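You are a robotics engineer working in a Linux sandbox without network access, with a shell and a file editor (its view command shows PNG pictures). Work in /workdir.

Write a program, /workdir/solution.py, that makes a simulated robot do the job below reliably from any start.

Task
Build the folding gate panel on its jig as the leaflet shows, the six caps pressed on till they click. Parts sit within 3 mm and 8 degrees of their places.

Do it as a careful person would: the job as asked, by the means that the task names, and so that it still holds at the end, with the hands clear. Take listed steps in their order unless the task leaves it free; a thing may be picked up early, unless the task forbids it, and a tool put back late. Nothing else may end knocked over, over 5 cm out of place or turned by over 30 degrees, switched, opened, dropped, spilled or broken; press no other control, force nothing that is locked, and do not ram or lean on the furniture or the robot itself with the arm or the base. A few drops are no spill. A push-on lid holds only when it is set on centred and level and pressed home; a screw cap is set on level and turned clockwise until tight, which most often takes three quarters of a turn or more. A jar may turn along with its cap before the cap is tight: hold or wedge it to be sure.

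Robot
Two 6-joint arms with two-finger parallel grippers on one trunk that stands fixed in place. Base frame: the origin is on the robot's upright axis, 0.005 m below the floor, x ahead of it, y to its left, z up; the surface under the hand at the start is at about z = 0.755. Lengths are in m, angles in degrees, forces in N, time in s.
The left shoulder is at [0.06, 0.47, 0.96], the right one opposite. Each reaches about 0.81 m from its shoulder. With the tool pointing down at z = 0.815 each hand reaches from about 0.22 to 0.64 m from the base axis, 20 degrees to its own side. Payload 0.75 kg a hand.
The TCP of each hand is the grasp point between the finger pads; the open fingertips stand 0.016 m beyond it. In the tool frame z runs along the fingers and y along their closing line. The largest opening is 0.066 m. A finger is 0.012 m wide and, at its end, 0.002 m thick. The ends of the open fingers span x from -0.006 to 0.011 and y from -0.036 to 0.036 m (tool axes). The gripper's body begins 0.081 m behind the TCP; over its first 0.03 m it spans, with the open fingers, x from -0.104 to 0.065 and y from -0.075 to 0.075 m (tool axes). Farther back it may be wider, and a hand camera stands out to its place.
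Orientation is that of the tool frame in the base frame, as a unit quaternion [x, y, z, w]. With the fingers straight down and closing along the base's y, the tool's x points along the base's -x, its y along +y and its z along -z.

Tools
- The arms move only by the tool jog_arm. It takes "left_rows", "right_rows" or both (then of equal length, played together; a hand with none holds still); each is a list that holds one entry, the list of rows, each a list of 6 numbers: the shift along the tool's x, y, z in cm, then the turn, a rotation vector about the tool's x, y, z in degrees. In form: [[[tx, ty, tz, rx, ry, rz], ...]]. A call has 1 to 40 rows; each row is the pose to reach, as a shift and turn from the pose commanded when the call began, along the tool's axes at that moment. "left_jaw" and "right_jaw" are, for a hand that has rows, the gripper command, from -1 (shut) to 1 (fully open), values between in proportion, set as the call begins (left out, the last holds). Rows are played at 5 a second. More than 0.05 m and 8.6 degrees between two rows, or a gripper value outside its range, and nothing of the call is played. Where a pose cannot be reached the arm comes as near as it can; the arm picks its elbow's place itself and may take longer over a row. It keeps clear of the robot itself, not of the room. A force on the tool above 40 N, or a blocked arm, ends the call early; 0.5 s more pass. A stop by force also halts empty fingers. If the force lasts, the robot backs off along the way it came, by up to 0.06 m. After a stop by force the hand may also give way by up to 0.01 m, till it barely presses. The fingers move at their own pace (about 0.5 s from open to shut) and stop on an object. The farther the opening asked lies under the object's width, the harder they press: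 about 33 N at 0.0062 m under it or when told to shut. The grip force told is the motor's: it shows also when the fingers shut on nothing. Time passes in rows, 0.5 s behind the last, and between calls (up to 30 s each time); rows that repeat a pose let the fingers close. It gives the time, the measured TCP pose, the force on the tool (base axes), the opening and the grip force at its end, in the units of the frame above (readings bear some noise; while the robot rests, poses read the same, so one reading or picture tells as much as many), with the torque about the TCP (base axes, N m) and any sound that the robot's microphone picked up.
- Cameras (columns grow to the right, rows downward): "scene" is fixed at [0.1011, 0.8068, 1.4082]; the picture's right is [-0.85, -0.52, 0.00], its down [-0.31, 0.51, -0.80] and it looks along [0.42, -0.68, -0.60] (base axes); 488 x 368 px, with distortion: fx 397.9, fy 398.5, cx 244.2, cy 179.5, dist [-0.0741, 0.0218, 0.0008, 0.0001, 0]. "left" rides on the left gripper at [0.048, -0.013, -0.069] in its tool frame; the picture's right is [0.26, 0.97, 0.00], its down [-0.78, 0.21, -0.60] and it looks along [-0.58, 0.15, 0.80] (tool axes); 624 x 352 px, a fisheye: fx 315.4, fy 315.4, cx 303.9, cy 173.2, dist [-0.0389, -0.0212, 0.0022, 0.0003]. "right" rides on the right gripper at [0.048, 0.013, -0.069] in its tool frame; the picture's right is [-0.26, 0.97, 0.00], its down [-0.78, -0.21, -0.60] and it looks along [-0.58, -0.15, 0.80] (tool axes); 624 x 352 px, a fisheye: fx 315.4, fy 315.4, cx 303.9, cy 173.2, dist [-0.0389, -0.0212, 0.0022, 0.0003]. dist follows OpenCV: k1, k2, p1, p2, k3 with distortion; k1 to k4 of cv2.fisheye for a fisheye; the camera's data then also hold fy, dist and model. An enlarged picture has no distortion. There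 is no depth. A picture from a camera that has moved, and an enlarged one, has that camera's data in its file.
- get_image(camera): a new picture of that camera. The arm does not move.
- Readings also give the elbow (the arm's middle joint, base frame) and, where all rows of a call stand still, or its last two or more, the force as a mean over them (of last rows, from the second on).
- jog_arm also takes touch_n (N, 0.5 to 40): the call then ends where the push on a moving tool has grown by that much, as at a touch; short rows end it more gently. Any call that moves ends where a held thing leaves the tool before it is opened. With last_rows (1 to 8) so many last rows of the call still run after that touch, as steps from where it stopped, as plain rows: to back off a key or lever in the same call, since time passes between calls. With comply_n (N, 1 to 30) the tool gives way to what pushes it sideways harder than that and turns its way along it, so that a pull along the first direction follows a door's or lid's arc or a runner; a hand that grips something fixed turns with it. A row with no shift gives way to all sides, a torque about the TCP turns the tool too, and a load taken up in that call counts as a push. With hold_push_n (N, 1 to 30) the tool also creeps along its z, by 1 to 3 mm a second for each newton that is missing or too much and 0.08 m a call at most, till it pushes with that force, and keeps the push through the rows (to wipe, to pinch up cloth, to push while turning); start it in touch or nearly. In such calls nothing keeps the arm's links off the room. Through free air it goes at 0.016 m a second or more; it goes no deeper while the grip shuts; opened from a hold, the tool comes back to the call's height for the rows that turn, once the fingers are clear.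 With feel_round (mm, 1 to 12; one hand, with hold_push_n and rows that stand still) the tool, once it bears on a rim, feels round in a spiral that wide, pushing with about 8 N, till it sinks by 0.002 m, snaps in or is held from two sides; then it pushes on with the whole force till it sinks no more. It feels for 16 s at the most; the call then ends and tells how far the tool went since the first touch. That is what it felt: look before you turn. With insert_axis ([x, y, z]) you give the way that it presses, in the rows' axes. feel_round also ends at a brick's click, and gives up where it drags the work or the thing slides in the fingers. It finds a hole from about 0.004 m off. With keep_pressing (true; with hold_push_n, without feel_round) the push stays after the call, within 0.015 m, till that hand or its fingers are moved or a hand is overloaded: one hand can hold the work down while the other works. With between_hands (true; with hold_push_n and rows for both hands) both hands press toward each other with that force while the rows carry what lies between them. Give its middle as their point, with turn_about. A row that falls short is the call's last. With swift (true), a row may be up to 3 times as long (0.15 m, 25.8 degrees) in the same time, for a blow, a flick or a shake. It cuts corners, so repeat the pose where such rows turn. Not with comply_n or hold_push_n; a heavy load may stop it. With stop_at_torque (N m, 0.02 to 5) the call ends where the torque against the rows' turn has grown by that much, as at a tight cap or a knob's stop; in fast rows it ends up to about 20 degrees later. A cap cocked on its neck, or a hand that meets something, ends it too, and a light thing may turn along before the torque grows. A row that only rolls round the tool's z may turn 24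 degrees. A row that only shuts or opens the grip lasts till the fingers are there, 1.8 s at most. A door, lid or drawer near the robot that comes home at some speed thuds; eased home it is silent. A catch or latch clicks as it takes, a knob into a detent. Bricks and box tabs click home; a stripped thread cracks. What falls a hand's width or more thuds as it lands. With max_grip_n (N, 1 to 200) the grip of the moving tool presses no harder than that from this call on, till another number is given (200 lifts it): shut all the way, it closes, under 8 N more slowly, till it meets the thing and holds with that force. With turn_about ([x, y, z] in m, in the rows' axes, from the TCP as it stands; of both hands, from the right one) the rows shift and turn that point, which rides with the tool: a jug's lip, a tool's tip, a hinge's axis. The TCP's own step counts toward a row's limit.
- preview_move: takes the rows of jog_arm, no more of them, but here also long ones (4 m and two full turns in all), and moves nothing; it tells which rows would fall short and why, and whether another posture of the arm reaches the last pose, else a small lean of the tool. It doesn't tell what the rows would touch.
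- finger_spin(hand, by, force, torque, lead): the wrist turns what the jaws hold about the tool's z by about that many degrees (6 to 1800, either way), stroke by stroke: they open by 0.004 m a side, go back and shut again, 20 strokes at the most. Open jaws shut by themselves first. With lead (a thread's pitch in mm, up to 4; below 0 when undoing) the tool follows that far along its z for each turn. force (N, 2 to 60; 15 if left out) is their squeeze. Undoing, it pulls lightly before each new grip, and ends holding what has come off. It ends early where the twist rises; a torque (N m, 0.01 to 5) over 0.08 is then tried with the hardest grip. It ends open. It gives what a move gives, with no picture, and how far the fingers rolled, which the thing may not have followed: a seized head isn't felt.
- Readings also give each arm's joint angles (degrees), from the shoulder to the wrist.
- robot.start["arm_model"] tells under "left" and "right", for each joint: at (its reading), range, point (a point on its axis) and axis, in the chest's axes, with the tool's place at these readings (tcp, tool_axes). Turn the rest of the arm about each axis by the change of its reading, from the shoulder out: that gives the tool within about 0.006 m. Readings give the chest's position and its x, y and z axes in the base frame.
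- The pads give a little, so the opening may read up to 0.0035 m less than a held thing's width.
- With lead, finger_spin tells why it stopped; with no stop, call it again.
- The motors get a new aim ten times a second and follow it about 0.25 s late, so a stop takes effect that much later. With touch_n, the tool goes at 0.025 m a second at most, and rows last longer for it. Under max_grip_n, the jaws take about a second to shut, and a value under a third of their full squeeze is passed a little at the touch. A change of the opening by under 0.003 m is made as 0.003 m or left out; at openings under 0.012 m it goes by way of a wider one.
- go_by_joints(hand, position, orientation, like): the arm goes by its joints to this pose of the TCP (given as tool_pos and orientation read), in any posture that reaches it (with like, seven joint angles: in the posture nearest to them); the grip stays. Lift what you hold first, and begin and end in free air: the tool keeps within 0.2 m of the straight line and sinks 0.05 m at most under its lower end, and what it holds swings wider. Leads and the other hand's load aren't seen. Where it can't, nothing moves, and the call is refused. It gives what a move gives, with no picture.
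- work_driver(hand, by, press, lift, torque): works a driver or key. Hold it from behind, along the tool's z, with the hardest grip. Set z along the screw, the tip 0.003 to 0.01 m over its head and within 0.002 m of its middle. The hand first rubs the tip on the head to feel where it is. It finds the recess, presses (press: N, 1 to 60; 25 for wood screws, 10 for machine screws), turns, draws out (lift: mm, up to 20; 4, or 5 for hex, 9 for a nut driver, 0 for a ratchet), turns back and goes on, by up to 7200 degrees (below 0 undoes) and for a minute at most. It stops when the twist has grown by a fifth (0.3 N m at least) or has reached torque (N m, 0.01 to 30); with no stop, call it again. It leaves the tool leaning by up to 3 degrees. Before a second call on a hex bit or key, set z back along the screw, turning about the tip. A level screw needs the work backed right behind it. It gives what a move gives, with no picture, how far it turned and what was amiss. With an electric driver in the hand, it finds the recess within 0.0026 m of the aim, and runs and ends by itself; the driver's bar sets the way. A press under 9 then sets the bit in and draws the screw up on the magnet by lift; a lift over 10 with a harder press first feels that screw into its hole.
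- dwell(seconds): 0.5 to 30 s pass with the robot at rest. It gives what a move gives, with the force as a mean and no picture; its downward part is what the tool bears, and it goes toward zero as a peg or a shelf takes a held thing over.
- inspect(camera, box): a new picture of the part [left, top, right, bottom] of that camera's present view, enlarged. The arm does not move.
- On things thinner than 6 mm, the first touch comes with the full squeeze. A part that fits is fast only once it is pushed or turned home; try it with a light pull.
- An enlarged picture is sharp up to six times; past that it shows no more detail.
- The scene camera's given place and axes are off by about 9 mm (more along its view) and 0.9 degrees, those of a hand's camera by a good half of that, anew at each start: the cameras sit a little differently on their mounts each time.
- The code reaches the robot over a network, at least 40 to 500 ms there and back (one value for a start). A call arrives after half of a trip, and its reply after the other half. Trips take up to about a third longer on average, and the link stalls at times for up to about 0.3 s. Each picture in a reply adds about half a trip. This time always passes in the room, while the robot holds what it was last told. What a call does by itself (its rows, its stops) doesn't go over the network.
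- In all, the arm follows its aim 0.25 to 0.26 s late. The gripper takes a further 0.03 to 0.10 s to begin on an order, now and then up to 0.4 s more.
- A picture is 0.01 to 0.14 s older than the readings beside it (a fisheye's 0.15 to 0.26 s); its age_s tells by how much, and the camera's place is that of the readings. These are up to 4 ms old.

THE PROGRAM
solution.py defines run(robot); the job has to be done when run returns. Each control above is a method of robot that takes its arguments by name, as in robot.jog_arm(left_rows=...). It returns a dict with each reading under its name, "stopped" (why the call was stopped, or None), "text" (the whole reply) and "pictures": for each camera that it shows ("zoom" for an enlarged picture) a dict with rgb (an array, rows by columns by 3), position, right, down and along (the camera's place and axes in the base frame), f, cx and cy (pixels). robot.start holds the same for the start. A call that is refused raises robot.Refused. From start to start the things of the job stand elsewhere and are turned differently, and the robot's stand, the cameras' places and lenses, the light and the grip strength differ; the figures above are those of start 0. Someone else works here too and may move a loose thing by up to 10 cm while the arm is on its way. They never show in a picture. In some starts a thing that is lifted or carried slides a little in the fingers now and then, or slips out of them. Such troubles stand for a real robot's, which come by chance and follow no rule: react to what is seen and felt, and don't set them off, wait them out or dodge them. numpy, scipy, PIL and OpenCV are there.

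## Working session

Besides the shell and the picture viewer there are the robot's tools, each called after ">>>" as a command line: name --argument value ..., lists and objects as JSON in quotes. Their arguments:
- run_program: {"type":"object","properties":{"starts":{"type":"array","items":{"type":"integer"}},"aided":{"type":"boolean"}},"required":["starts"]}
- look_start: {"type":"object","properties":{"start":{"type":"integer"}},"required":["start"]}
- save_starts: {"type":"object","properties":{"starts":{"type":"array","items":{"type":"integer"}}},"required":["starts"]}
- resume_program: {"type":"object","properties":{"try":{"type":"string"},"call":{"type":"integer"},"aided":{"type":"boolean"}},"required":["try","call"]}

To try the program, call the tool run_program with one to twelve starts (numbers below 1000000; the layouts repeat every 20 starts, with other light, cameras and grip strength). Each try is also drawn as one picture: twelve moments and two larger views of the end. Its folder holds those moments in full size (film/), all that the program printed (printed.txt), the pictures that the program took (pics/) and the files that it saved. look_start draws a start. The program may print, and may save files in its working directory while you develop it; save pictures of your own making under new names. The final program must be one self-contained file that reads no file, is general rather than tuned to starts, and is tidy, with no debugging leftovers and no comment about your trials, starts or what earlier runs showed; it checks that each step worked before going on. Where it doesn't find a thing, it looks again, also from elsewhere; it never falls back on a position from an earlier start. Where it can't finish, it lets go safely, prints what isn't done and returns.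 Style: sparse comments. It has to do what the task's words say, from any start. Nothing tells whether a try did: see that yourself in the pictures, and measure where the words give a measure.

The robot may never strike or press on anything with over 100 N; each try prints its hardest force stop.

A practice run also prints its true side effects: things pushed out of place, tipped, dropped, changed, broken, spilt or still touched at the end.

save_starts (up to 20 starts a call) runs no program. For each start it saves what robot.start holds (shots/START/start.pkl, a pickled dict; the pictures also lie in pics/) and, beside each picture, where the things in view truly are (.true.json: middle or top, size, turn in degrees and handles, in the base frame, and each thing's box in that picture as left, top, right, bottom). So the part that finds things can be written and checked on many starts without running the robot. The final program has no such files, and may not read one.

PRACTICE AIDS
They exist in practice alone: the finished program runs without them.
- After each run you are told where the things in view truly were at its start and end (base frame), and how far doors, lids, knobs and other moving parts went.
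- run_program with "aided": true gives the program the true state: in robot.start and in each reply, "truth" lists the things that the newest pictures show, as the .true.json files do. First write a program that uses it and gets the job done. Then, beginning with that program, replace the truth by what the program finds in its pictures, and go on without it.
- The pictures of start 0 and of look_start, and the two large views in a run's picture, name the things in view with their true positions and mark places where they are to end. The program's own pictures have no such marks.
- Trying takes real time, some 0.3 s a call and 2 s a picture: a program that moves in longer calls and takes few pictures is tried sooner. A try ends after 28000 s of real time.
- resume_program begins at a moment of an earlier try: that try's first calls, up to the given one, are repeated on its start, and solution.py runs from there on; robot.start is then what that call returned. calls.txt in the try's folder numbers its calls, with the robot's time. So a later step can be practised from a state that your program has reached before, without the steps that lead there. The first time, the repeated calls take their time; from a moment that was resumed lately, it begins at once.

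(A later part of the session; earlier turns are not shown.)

>>> run_program --starts '[30000,30001,30002,30003,30004,30010,30011,30012,30013,30015,30017,30018]' --aided true

```text
start 30000: the program ran to its end; ended at 1859 s after 1082 calls; force stops 0; side effects: none; picture: runs/044_start30000/film.png
truly, at the start (base frame, m): gate jig middle [0.586, -0.637, 0.77], turned -40.0 degrees; gate post middle [0.832, -0.423, 0.786], turned -107.0 degrees; gate post middle [0.846, -0.377, 0.786], turned -107.0 degrees; gate post middle [0.859, -0.331, 0.786], turned -107.0 degrees; riveted slat middle [0.454, -0.858, 0.786], turned -127.0 degrees; plain slat middle [0.479, -0.825, 0.783], turned -127.0 degrees; riveted slat middle [0.404, -0.923, 0.786], turned -127.0 degrees; plain slat middle [0.429, -0.89, 0.783], turned -127.0 degrees; brass spacer middle [0.728, -0.454, 0.782], turned -107.0 degrees; press cap middle [0.272, -0.905, 0.778], turned 129.0 degrees; press cap middle [0.32, -0.929, 0.778], turned -37.0 degrees; press cap middle [0.357, -0.94, 0.778], turned 6.0 degrees; press cap middle [0.387, -0.965, 0.778], turned -71.0 degrees; press cap middle [0.421, -1.005, 0.778], turned -37.0 degrees; press cap middle [0.454, -1.031, 0.778], turned -37.0 degrees
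truly, at the end (base frame, m): gate jig middle [0.586, -0.637, 0.77], turned -40.0 degrees; gate post middle [0.681, -0.717, 0.789], turned 140.0 degrees; gate post middle [0.585, -0.637, 0.789], turned -40.0 degrees; gate post middle [0.49, -0.557, 0.789], turned 140.0 degrees; riveted slat middle [0.537, -0.597, 0.793], turned -76.0 degrees; plain slat middle [0.538, -0.597, 0.794], turned -3.0 degrees; riveted slat middle [0.633, -0.677, 0.793], turned -76.0 degrees; plain slat middle [0.633, -0.677, 0.794], turned 177.0 degrees; brass spacer middle [0.544, -0.491, 0.79], turned -57.0 degrees; brass spacer middle [0.435, -0.622, 0.794], turned -87.0 degrees; press cap middle [0.435, -0.622, 0.803], turned 13.0 degrees; press cap middle [0.531, -0.703, 0.803], turned 2.0 degrees; press cap middle [0.544, -0.491, 0.803], turned 34.0 degrees
Trying again: the post does not go on.
Trying again: the post is not where it should be.
Trying again: the right arm cannot reach there.
Trying again: the post is not where it should be.
Trying again: the cap is not where it should be.
The panel is built and all six caps have clicked.
real 2472 s cpu 163 s

start 30001: the program ran to its end; ended at 1251 s after 690 calls; force stops 0; side effects: none; picture: runs/044_start30001/film.png
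truly, at the start (base frame, m): gate jig middle [0.45, -0.649, 0.762], turned -146.0 degrees; gate post middle [0.732, -0.482, 0.778], turned -133.0 degrees; gate post middle [0.764, -0.447, 0.778], turned -133.0 degrees; gate post middle [0.797, -0.412, 0.778], turned -133.0 degrees; riveted slat middle [0.292, -0.852, 0.778], turned -137.0 degrees; plain slat middle [0.322, -0.825, 0.775], turned -137.0 degrees; riveted slat middle [0.232, -0.908, 0.778], turned -137.0 degrees; plain slat middle [0.262, -0.88, 0.775], turned -137.0 degrees; brass spacer middle [0.625, -0.465, 0.774], turned -133.0 degrees; brass spacer middle [0.669, -0.506, 0.774], turned -133.0 degrees; brass spacer middle [0.713, -0.547, 0.774], turned -133.0 degrees; brass spacer middle [0.757, -0.587, 0.774], turned -133.0 degrees; press cap middle [0.137, -0.809, 0.759], turned -103.0 degrees; press cap middle [0.109, -0.827, 0.759], turned -49.0 degrees; press cap middle [0.195, -0.918, 0.77], turned -177.0 degrees; press cap middle [0.205, -0.961, 0.77], turned -47.0 degrees
truly, at the end (base frame, m): gate jig middle [0.45, -0.649, 0.762], turned -146.0 degrees; gate post middle [0.554, -0.58, 0.781], turned -146.0 degrees; gate post middle [0.451, -0.649, 0.781], turned -146.0 degrees; gate post middle [0.346, -0.718, 0.781], turned -146.0 degrees; riveted slat middle [0.398, -0.684, 0.785], turned -3.0 degrees; plain slat middle [0.398, -0.684, 0.786], turned -110.0 degrees; riveted slat middle [0.503, -0.614, 0.785], turned -2.0 degrees; plain slat middle [0.502, -0.614, 0.786], turned 70.0 degrees; brass spacer middle [0.298, -0.648, 0.782], turned 137.0 degrees; press cap middle [0.507, -0.509, 0.795], turned -110.0 degrees; press cap middle [0.601, -0.65, 0.795], turned 81.0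 degrees; press cap middle [0.393, -0.789, 0.795], turned -129.0 degrees; press cap middle [0.498, -0.72, 0.795], turned 17.0 degrees; press cap middle [0.403, -0.578, 0.795], turned 23.0 degrees; press cap middle [0.298, -0.648, 0.795], turned 11.0 degrees
Trying again: the cap is not where it should be.
The panel is built and all six caps have clicked.
real 2037 s cpu 72 s

start 30002: the program ran to its end; ended at 1293 s after 809 calls; force stops 0; side effects: none; picture: runs/044_start30002/film.png
truly, at the start (base frame, m): gate jig middle [0.437, -0.125, 0.754], turned 168.0 degrees; gate post middle [0.48, 0.173, 0.77], turned -97.0 degrees; gate post middle [0.485, 0.221, 0.77], turned -97.0 degrees; gate post middle [0.491, 0.268, 0.77], turned -97.0 degrees; riveted slat middle [0.408, -0.391, 0.769], turned -105.0 degrees; plain slat middle [0.419, -0.351, 0.766], turned -105.0 degrees; riveted slat middle [0.386, -0.47, 0.769], turned -105.0 degrees; plain slat middle [0.397, -0.43, 0.766], turned -105.0 degrees; brass spacer middle [0.383, 0.124, 0.765], turned -97.0 degrees; brass spacer middle [0.443, 0.117, 0.765], turned -97.0 degrees; brass spacer middle [0.502, 0.11, 0.765], turned -97.0 degrees; brass spacer middle [0.562, 0.103, 0.765], turned -97.0 degrees; press cap middle [0.27, -0.496, 0.761], turned -15.0 degrees; press cap middle [0.31, -0.492, 0.761], turned -75.0 degrees; press cap middle [0.351, -0.518, 0.761], turned -15.0 degrees; press cap middle [0.391, -0.529, 0.761], turned -15.0 degrees
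truly, at the end (base frame, m): gate jig middle [0.437, -0.125, 0.754], turned 168.0 degrees; gate post middle [0.559, -0.152, 0.773], turned 168.0 degrees; gate post middle [0.315, -0.098, 0.773], turned 167.0 degrees; gate post middle [0.437, -0.125, 0.773], turned -12.0 degrees; riveted slat middle [0.375, -0.112, 0.776], turned -49.0 degrees; plain slat middle [0.376, -0.111, 0.777], turned -156.0 degrees; riveted slat middle [0.498, -0.139, 0.776], turned 131.0 degrees; plain slat middle [0.498, -0.139, 0.777], turned -156.0 degrees; brass spacer middle [0.541, -0.234, 0.773], turned -156.0 degrees; brass spacer middle [0.333, -0.014, 0.773], turned -117.0 degrees; brass spacer middle [0.578, -0.069, 0.777], turned -158.0 degrees; brass spacer middle [0.296, -0.181, 0.777], turned -167.0 degrees; press cap middle [0.418, -0.208, 0.786], turned -26.0 degrees; press cap middle [0.541, -0.235, 0.786], turned -15.0 degrees; press cap middle [0.578, -0.069, 0.786], turned 134.0 degrees; press cap middle [0.296, -0.181, 0.786], turned -36.0 degrees
Trying again: the cap is not where it should be.
The panel is built and all six caps have clicked.
real 1837 s cpu 98 s

start 30003: the program ran to its end; ended at 1799 s after 940 calls; force stops 0; side effects: none; picture: runs/044_start30003/film.png
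truly, at the start (base frame, m): gate jig middle [0.533, 0.007, 0.753], turned -84.0 degrees; gate post middle [0.475, 0.312, 0.769], turned -102.0 degrees; gate post middle [0.485, 0.359, 0.769], turned -102.0 degrees; gate post middle [0.495, 0.406, 0.769], turned -102.0 degrees; riveted slat middle [0.538, -0.243, 0.768], turned -84.0 degrees; plain slat middle [0.534, -0.202, 0.765], turned -84.0 degrees; riveted slat middle [0.546, -0.324, 0.768], turned -84.0 degrees; plain slat middle [0.542, -0.284, 0.765], turned -84.0 degrees; brass spacer middle [0.375, 0.271, 0.764], turned -102.0 degrees; brass spacer middle [0.434, 0.259, 0.764], turned -102.0 degrees; brass spacer middle [0.493, 0.247, 0.764], turned -102.0 degrees; brass spacer middle [0.551, 0.235, 0.764], turned -102.0 degrees; press cap middle [0.408, -0.349, 0.749], turned -27.0 degrees; press cap middle [0.437, -0.385, 0.76], turned 80.0 degrees; press cap middle [0.543, -0.357, 0.76], turned 113.0 degrees; press cap middle [0.578, -0.361, 0.76], turned -170.0 degrees
truly, at the end (base frame, m): gate jig middle [0.533, 0.007, 0.753], turned -84.0 degrees; gate post middle [0.545, -0.117, 0.772], turned -84.0 degrees; gate post middle [0.52, 0.131, 0.772], turned 96.0 degrees; gate post middle [0.532, 0.007, 0.772], turned -84.0 degrees; riveted slat middle [0.527, 0.069, 0.775], turned 59.0 degrees; plain slat middle [0.526, 0.069, 0.776], turned -48.0 degrees; riveted slat middle [0.539, -0.055, 0.775], turned 59.0 degrees; plain slat middle [0.539, -0.055, 0.776], turned -48.0 degrees; brass spacer middle [0.604, 0.14, 0.772], turned 120.0 degrees; brass spacer middle [0.461, -0.125, 0.772], turned 148.0 degrees; brass spacer middle [0.63, -0.109, 0.776], turned -117.0 degrees; brass spacer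 middle [0.436, 0.123, 0.776], turned -123.0 degrees; press cap middle [0.604, 0.14, 0.785], turned -84.0 degrees; press cap middle [0.435, 0.123, 0.785], turned -179.0 degrees; press cap middle [0.63, -0.109, 0.785], turned 172.0 degrees; press cap middle [0.617, 0.015, 0.785], turned -124.0 degrees
Trying again: the post slipped out.
The panel is built and all six caps have clicked.
real 2577 s cpu 135 s

start 30004: the program ran to its end; ended at 1253 s after 803 calls; force stops 0; side effects: none; picture: runs/044_start30004/film.png
truly, at the start (base frame, m): gate jig middle [0.412, -0.111, 0.762], turned -179.0 degrees; gate post middle [0.5, 0.191, 0.778], turned -117.0 degrees; gate post middle [0.521, 0.234, 0.778], turned -117.0 degrees; gate post middle [0.543, 0.276, 0.778], turned -117.0 degrees; riveted slat middle [0.391, -0.344, 0.778], turned -99.0 degrees; plain slat middle [0.397, -0.304, 0.775], turned -99.0 degrees; riveted slat middle [0.378, -0.425, 0.778], turned -99.0 degrees; plain slat middle [0.384, -0.385, 0.775], turned -99.0 degrees; brass spacer middle [0.392, 0.177, 0.774], turned -117.0 degrees; brass spacer middle [0.446, 0.151, 0.774], turned -117.0 degrees; brass spacer middle [0.5, 0.124, 0.774], turned -117.0 degrees; brass spacer middle [0.553, 0.097, 0.774], turned -117.0 degrees; press cap middle [0.27, -0.474, 0.77], turned 45.0 degrees; press cap middle [0.307, -0.471, 0.77], turned -9.0 degrees; press cap middle [0.343, -0.494, 0.77], turned -53.0 degrees; press cap middle [0.39, -0.484, 0.77], turned -9.0 degrees
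truly, at the end (base frame, m): gate jig middle [0.414, -0.11, 0.762], turned -179.0 degrees; gate post middle [0.414, -0.11, 0.781], turned -179.0 degrees; gate post middle [0.538, -0.108, 0.781], turned 1.0 degrees; gate post middle [0.289, -0.113, 0.781], turned -179.0 degrees; riveted slat middle [0.351, -0.111, 0.785], turned -35.0 degrees; plain slat middle [0.351, -0.111, 0.786], turned -142.0 degrees; riveted slat middle [0.477, -0.109, 0.785], turned 145.0 degrees; plain slat middle [0.476, -0.109, 0.786], turned -143.0 degrees; brass spacer middle [0.537, -0.023, 0.786], turned -64.0 degrees; brass spacer middle [0.54, -0.193, 0.782], turned 173.0 degrees; brass spacer middle [0.286, -0.029, 0.782], turned -146.0 degrees; brass spacer middle [0.29, -0.198, 0.786], turned -129.0 degrees; press cap middle [0.416, -0.195, 0.795], turned 35.0 degrees; press cap middle [0.286, -0.028, 0.795], turned -16.0 degrees; press cap middle [0.412, -0.025, 0.795], turned -83.0 degrees; press cap middle [0.291, -0.198, 0.795], turned 21.0 degrees
Looking elsewhere: stopped in row 12 (right hand): the arm was blocked (upper arm on something outside).
Trying again: the cap is not where it should be.
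The panel is built and all six caps have clicked.
real 1896 s cpu 74 s

start 30010: the program ran to its end; ended at 1459 s after 887 calls; force stops 0; side effects: none; picture: runs/044_start30010/film.png
truly, at the start (base frame, m): gate jig middle [0.539, 0.031, 0.766], turned -86.0 degrees; gate post middle [0.513, 0.35, 0.782], turned -105.0 degrees; gate post middle [0.526, 0.396, 0.782], turned -105.0 degrees; gate post middle [0.538, 0.442, 0.782], turned -105.0 degrees; riveted slat middle [0.537, -0.218, 0.781], turned -86.0 degrees; plain slat middle [0.534, -0.178, 0.778], turned -86.0 degrees; riveted slat middle [0.543, -0.3, 0.781], turned -86.0 degrees; plain slat middle [0.54, -0.259, 0.778], turned -86.0 degrees; brass spacer middle [0.411, 0.315, 0.777], turned -105.0 degrees; brass spacer middle [0.469, 0.299, 0.777], turned -105.0 degrees; brass spacer middle [0.527, 0.284, 0.777], turned -105.0 degrees; brass spacer middle [0.585, 0.268, 0.777], turned -105.0 degrees; press cap middle [0.404, -0.293, 0.762], turned 97.0 degrees; press cap middle [0.484, -0.361, 0.773], turned 4.0 degrees; press cap middle [0.601, -0.371, 0.773], turned -147.0 degrees; press cap middle [0.534, -0.36, 0.773], turned 32.0 degrees
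truly, at the end (base frame, m): gate jig middle [0.539, 0.031, 0.766], turned -86.0 degrees; gate post middle [0.539, 0.031, 0.785], turned 94.0 degrees; gate post middle [0.53, 0.156, 0.785], turned 94.0 degrees; gate post middle [0.548, -0.094, 0.785], turned -86.0 degrees; riveted slat middle [0.535, 0.093, 0.788], turned 58.0 degrees; plain slat middle [0.543, -0.031, 0.789], turned -50.0 degrees; riveted slat middle [0.543, -0.031, 0.788], turned 58.0 degrees; plain slat middle [0.535, 0.093, 0.789], turned -50.0 degrees; brass spacer middle [0.463, -0.1, 0.785], turned -65.0 degrees; brass spacer middle [0.445, 0.15, 0.789], turned -117.0 degrees; press cap middle [0.624, 0.037, 0.799], turned 11.0 degrees; press cap middle [0.463, -0.1, 0.799], turned 75.0 degrees; press cap middle [0.454, 0.025, 0.799], turned -96.0 degrees; press cap middle [0.445, 0.15, 0.799], turned 110.0 degrees; press cap middle [0.615, 0.162, 0.799], turned -76.0 degrees; press cap middle [0.633, -0.088, 0.799], turned 3.0 degrees
Trying again: no arm can bring a cap to its place.
The panel is built and all six caps have clicked.
real 2305 s cpu 118 s

start 30011: the program ran to its end; ended at 1617 s after 817 calls; force stops 0; side effects: none; picture: runs/044_start30011/film.png
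truly, at the start (base frame, m): gate jig middle [0.486, 0.023, 0.759], turned -78.0 degrees; gate post middle [0.409, 0.289, 0.775], turned -79.0 degrees; gate post middle [0.399, 0.336, 0.775], turned -79.0 degrees; gate post middle [0.39, 0.383, 0.775], turned -79.0 degrees; riveted slat middle [0.519, -0.224, 0.775], turned -78.0 degrees; plain slat middle [0.51, -0.184, 0.772], turned -78.0 degrees; riveted slat middle [0.536, -0.305, 0.775], turned -78.0 degrees; plain slat middle [0.528, -0.264, 0.772], turned -78.0 degrees; brass spacer middle [0.332, 0.213, 0.771], turned -79.0 degrees; brass spacer middle [0.39, 0.224, 0.771], turned -79.0 degrees; brass spacer middle [0.449, 0.236, 0.771], turned -79.0 degrees; brass spacer middle [0.508, 0.247, 0.771], turned -79.0 degrees; press cap middle [0.445, -0.381, 0.766], turned 12.0 degrees; press cap middle [0.486, -0.373, 0.766], turned 12.0 degrees; press cap middle [0.534, -0.384, 0.766], turned 61.0 degrees; press cap middle [0.578, -0.359, 0.766], turned -148.0 degrees
truly, at the end (base frame, m): gate jig middle [0.486, 0.023, 0.759], turned -78.0 degrees; gate post middle [0.461, 0.145, 0.778], turned 102.0 degrees; gate post middle [0.487, 0.024, 0.778], turned 102.0 degrees; gate post middle [0.513, -0.098, 0.778], turned -78.0 degrees; riveted slat middle [0.474, 0.084, 0.782], turned 66.0 degrees; plain slat middle [0.474, 0.084, 0.783], turned -41.0 degrees; riveted slat middle [0.499, -0.037, 0.782], turned -114.0 degrees; plain slat middle [0.5, -0.037, 0.783], turned -42.0 degrees; brass spacer middle [0.377, 0.127, 0.783], turned -69.0 degrees; brass spacer middle [0.43, -0.116, 0.779], turned -43.0 degrees; brass spacer middle [0.544, 0.163, 0.779], turned -80.0 degrees; press cap middle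 [0.377, 0.127, 0.792], turned 123.0 degrees; press cap middle [0.596, -0.08, 0.792], turned -18.0 degrees; press cap middle [0.544, 0.163, 0.792], turned 171.0 degrees; press cap middle [0.57, 0.041, 0.792], turned -137.0 degrees; press cap middle [0.404, 0.006, 0.792], turned 73.0 degrees
The panel is built and all six caps have clicked.
real 2488 s cpu 112 s

start 30012: the program ran to its end; ended at 1623 s after 840 calls; force stops 0; side effects: none; picture: runs/044_start30012/film.png
truly, at the start (base frame, m): gate jig middle [0.469, -0.076, 0.76], turned -3.0 degrees; gate post middle [0.491, 0.199, 0.776], turned -91.0 degrees; gate post middle [0.491, 0.247, 0.776], turned -91.0 degrees; gate post middle [0.492, 0.295, 0.776], turned -91.0 degrees; riveted slat middle [0.48, -0.309, 0.776], turned -95.0 degrees; plain slat middle [0.484, -0.268, 0.773], turned -95.0 degrees; riveted slat middle [0.473, -0.391, 0.776], turned -95.0 degrees; plain slat middle [0.476, -0.35, 0.773], turned -95.0 degrees; brass spacer middle [0.4, 0.14, 0.772], turned -91.0 degrees; brass spacer middle [0.52, 0.138, 0.772], turned -91.0 degrees; press cap middle [0.356, -0.458, 0.768], turned -112.0 degrees; press cap middle [0.417, -0.424, 0.768], turned -81.0 degrees; press cap middle [0.448, -0.464, 0.768], turned -68.0 degrees; press cap middle [0.469, -0.418, 0.768], turned -4.0 degrees; press cap middle [0.409, -0.463, 0.768], turned 12.0 degrees; press cap middle [0.572, -0.456, 0.768], turned -5.0 degrees
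truly, at the end (base frame, m): gate jig middle [0.469, -0.076, 0.76], turned -3.0 degrees; gate post middle [0.594, -0.084, 0.779], turned 177.0 degrees; gate post middle [0.469, -0.076, 0.779], turned 176.0 degrees; gate post middle [0.344, -0.068, 0.779], turned -3.0 degrees; riveted slat middle [0.531, -0.079, 0.783], turned 140.0 degrees; plain slat middle [0.531, -0.08, 0.784], turned 33.0 degrees; riveted slat middle [0.406, -0.072, 0.783], turned -40.0 degrees; plain slat middle [0.406, -0.072, 0.784], turned -147.0 degrees; brass spacer middle [0.599, 0.001, 0.784], turned -34.0 degrees; press cap middle [0.338, -0.153, 0.793], turned -128.0 degrees; press cap middle [0.599, 0.001, 0.793], turned -113.0 degrees; press cap middle [0.589, -0.169, 0.793], turned -87.0 degrees; press cap middle [0.349, 0.016, 0.793], turned 109.0 degrees; press cap middle [0.463, -0.161, 0.793], turned 46.0 degrees; gate slat board middle [0.475, -0.36, 0.76], turned -95.0 degrees; gate post board middle [0.49, 0.215, 0.761], turned -91.0 degrees
The panel is built and all six caps have clicked.
real 2645 s cpu 92 s

start 30013: the program ran to its end; ended at 2412 s after 1297 calls; force stops 0; side effects: none; picture: runs/044_start30013/film.png
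truly, at the start (base frame, m): gate jig middle [0.53, 0.03, 0.757], turned -83.0 degrees; gate post middle [0.499, 0.329, 0.773], turned -69.0 degrees; gate post middle [0.482, 0.374, 0.773], turned -69.0 degrees; gate post middle [0.465, 0.419, 0.773], turned -69.0 degrees; riveted slat middle [0.54, -0.219, 0.772], turned -83.0 degrees; plain slat middle [0.535, -0.179, 0.769], turned -83.0 degrees; riveted slat middle [0.549, -0.301, 0.772], turned -83.0 degrees; plain slat middle [0.545, -0.26, 0.769], turned -83.0 degrees; brass spacer middle [0.437, 0.241, 0.768], turned -69.0 degrees; press cap middle [0.455, -0.346, 0.764], turned 17.0 degrees; press cap middle [0.499, -0.339, 0.764], turned -104.0 degrees; press cap middle [0.535, -0.359, 0.764], turned 7.0 degrees; press cap middle [0.626, -0.329, 0.764], turned 156.0 degrees; press cap middle [0.409, -0.284, 0.753], turned -138.0 degrees; press cap middle [0.66, -0.344, 0.764], turned 7.0 degrees; gate slat board middle [0.546, -0.27, 0.757], turned -83.0 degrees
truly, at the end (base frame, m): gate jig middle [0.53, 0.03, 0.757], turned -83.0 degrees; gate post middle [0.531, 0.031, 0.776], turned -83.0 degrees; gate post middle [0.516, 0.154, 0.776], turned 97.0 degrees; gate post middle [0.546, -0.094, 0.776], turned -83.0 degrees; riveted slat middle [0.524, 0.092, 0.779], turned 60.0 degrees; plain slat middle [0.539, -0.031, 0.78], turned -47.0 degrees; riveted slat middle [0.538, -0.031, 0.779], turned 61.0 degrees; plain slat middle [0.524, 0.092, 0.78], turned -47.0 degrees; brass spacer middle [0.461, -0.104, 0.776], turned 173.0 degrees; brass spacer middle [0.63, -0.083, 0.78], turned -22.0 degrees; press cap middle [0.432, 0.144, 0.79], turned 26.0 degrees; press cap middle [0.63, -0.084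, 0.79], turned -143.0 degrees; press cap middle [0.446, 0.021, 0.79], turned 73.0 degrees; press cap middle [0.601, 0.164, 0.79], turned -112.0 degrees; press cap middle [0.461, -0.103, 0.79], turned -153.0 degrees; press cap middle [0.615, 0.041, 0.79], turned 77.0 degrees
Trying again: the spacer does not lie as it should.
Trying again: the cap lies another way round.
Trying again: the cap is not where it should be.
Trying again: the cap lies another way round.
Trying again: the cap is not where it should be.
The panel is built and all six caps have clicked.
real 3357 s cpu 164 s

start 30015: the program ran to its end; ended at 403 s after 279 calls; force stops 25, the hardest at 40 N; side effects: none; picture: runs/044_start30015/film.png
truly, at the start (base frame, m): gate jig middle [0.416, -0.041, 0.759], turned 14.0 degrees; gate post middle [0.473, 0.284, 0.775], turned -77.0 degrees; gate post middle [0.462, 0.331, 0.775], turned -77.0 degrees; gate post middle [0.451, 0.378, 0.775], turned -77.0 degrees; riveted slat middle [0.427, -0.274, 0.775], turned -89.0 degrees; plain slat middle [0.426, -0.233, 0.772], turned -89.0 degrees; riveted slat middle [0.428, -0.356, 0.775], turned -89.0 degrees; plain slat middle [0.428, -0.315, 0.772], turned -89.0 degrees; brass spacer middle [0.399, 0.205, 0.771], turned -77.0 degrees; brass spacer middle [0.574, 0.246, 0.771], turned -77.0 degrees; press cap middle [0.289, -0.284, 0.756], turned 64.0 degrees; press cap middle [0.365, -0.39, 0.767], turned 4.0 degrees; press cap middle [0.4, -0.431, 0.767], turned 123.0 degrees; press cap middle [0.451, -0.412, 0.767], turned 1.0 degrees; press cap middle [0.364, -0.427, 0.767], turned 7.0 degrees; press cap middle [0.535, -0.41, 0.767], turned 1.0 degrees
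truly, at the end (base frame, m): gate jig middle [0.416, -0.041, 0.759], turned 14.0 degrees; gate post middle [0.473, 0.284, 0.775], turned -77.0 degrees; gate post middle [0.462, 0.331, 0.775], turned -77.0 degrees; gate post middle [0.451, 0.378, 0.775], turned -77.0 degrees; riveted slat middle [0.427, -0.274, 0.775], turned -89.0 degrees; plain slat middle [0.426, -0.233, 0.772], turned -89.0 degrees; riveted slat middle [0.428, -0.356, 0.775], turned -89.0 degrees; plain slat middle [0.428, -0.315, 0.772], turned -89.0 degrees; brass spacer middle [0.399, 0.205, 0.771], turned -77.0 degrees; brass spacer middle [0.516, 0.233, 0.771], turned -77.0 degrees; brass spacer middle [0.574, 0.246, 0.771], turned -77.0 degrees; press cap middle [0.289, -0.284, 0.756], turned 64.0 degrees; press cap middle [0.365, -0.39, 0.767], turned 4.0 degrees; press cap middle [0.4, -0.431, 0.767], turned 123.0 degrees; press cap middle [0.451, -0.412, 0.767], turned 1.0 degrees; press cap middle [0.364, -0.427, 0.767], turned 7.0 degrees
Trying again: stopped in row 9 (right hand): the force on the tool passed its limit at 40 N (the readings are from after the stop).
Giving up: a post could not be fitted.
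Not fitted: 3 x post, 2 x riveted slat, 2 x plain slat, 4 x spacer, 6 x cap
real 306 s cpu 4 s

start 30017: the program ran to its end; ended at 1720 s after 962 calls; force stops 0; side effects: none; picture: runs/044_start30017/film.png
truly, at the start (base frame, m): gate jig middle [0.476, -0.079, 0.755], turned -93.0 degrees; gate post middle [0.483, 0.208, 0.771], turned -81.0 degrees; gate post middle [0.476, 0.255, 0.771], turned -81.0 degrees; gate post middle [0.469, 0.303, 0.771], turned -81.0 degrees; riveted slat middle [0.444, -0.327, 0.771], turned -93.0 degrees; plain slat middle [0.446, -0.286, 0.768], turned -93.0 degrees; riveted slat middle [0.44, -0.409, 0.771], turned -93.0 degrees; plain slat middle [0.442, -0.368, 0.768], turned -93.0 degrees; brass spacer middle [0.403, 0.135, 0.767], turned -81.0 degrees; brass spacer middle [0.463, 0.144, 0.767], turned -81.0 degrees; brass spacer middle [0.522, 0.153, 0.767], turned -81.0 degrees; brass spacer middle [0.581, 0.162, 0.767], turned -81.0 degrees; press cap middle [0.359, -0.437, 0.763], turned -16.0 degrees; press cap middle [0.387, -0.479, 0.763], turned 98.0 degrees; press cap middle [0.507, -0.489, 0.763], turned -162.0 degrees; press cap middle [0.304, -0.456, 0.752], turned 86.0 degrees
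truly, at the end (base frame, m): gate jig middle [0.476, -0.078, 0.755], turned -93.0 degrees; gate post middle [0.469, -0.204, 0.774], turned 87.0 degrees; gate post middle [0.482, 0.046, 0.774], turned 87.0 degrees; gate post middle [0.476, -0.078, 0.774], turned 87.0 degrees; riveted slat middle [0.472, -0.141, 0.778], turned 51.0 degrees; plain slat middle [0.473, -0.141, 0.779], turned 123.0 degrees; riveted slat middle [0.479, -0.016, 0.778], turned -129.0 degrees; plain slat middle [0.479, -0.016, 0.779], turned 123.0 degrees; brass spacer middle [0.384, -0.199, 0.775], turned -52.0 degrees; brass spacer middle [0.567, 0.042, 0.775], turned -60.0 degrees; brass spacer middle [0.554, -0.208, 0.779], turned -142.0 degrees; brass spacer middle [0.397, 0.05, 0.779], turned -122.0 degrees; press cap middle [0.397, 0.05, 0.788], turned -56.0 degrees; press cap middle [0.554, -0.208, 0.788], turned 78.0 degrees; press cap middle [0.567, 0.042, 0.788], turned -72.0 degrees; press cap middle [0.384, -0.199, 0.788], turned 2.0 degrees
Trying again: the post slipped out.
Trying again: the cap lies another way round.
Trying again: no arm can bring a cap to its place.
Looking elsewhere: stopped in row 7 (right hand): the arm was blocked.
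Looking elsewhere: stopped in row 6 (right hand): the arm was blocked (hand on something outside).
Trying again: the cap lies another way round.
The panel is built and all six caps have clicked.
real 2387 s cpu 128 s

start 30018: the program ran to its end; ended at 2210 s after 1178 calls; force stops 0; side effects: none; picture: runs/044_start30018/film.png
truly, at the start (base frame, m): gate jig middle [0.463, -0.025, 0.767], turned -87.0 degrees; gate post middle [0.467, 0.302, 0.783], turned -74.0 degrees; gate post middle [0.454, 0.348, 0.783], turned -74.0 degrees; gate post middle [0.441, 0.394, 0.783], turned -74.0 degrees; riveted slat middle [0.458, -0.275, 0.783], turned -87.0 degrees; plain slat middle [0.455, -0.234, 0.78], turned -87.0 degrees; riveted slat middle [0.463, -0.357, 0.783], turned -87.0 degrees; plain slat middle [0.46, -0.316, 0.78], turned -87.0 degrees; brass spacer middle [0.398, 0.219, 0.779], turned -74.0 degrees; brass spacer middle [0.455, 0.236, 0.779], turned -74.0 degrees; brass spacer middle [0.513, 0.253, 0.779], turned -74.0 degrees; brass spacer middle [0.571, 0.27, 0.779], turned -74.0 degrees; press cap middle [0.346, -0.436, 0.775], turned -7.0 degrees; press cap middle [0.403, -0.416, 0.775], turned 3.0 degrees; press cap middle [0.445, -0.414, 0.775], turned 3.0 degrees; press cap middle [0.487, -0.411, 0.775], turned 3.0 degrees
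truly, at the end (base frame, m): gate jig middle [0.463, -0.025, 0.767], turned -87.0 degrees; gate post middle [0.463, -0.025, 0.786], turned -87.0 degrees; gate post middle [0.457, 0.1, 0.786], turned 93.0 degrees; gate post middle [0.471, -0.15, 0.786], turned -87.0 degrees; riveted slat middle [0.467, -0.088, 0.79], turned 57.0 degrees; plain slat middle [0.467, -0.088, 0.791], turned 130.0 degrees; riveted slat middle [0.46, 0.038, 0.79], turned -123.0 degrees; plain slat middle [0.46, 0.038, 0.791], turned 130.0 degrees; brass spacer middle [0.554, -0.052, 0.779], turned 104.0 degrees; brass spacer middle [0.541, 0.106, 0.787], turned -70.0 degrees; press cap middle [0.346, -0.436, 0.775], turned -7.0 degrees; press cap middle [0.372, 0.095, 0.8], turned -24.0 degrees; press cap middle [0.445, -0.414, 0.775], turned 3.0 degrees; press cap middle [0.487, -0.411, 0.775], turned 3.0 degrees; press cap middle [0.537, -0.399, 0.775], turned 8.0 degrees; press cap middle [0.571, -0.406, 0.775], turned 3.0 degrees
Trying again: the spacer does not lie as it should.
Trying again: the spacer is not where it should be.
Giving up: a spacer could not be fitted.
Not fitted: 1 x spacer, 5 x cap
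real 2344 s cpu 211 s
```

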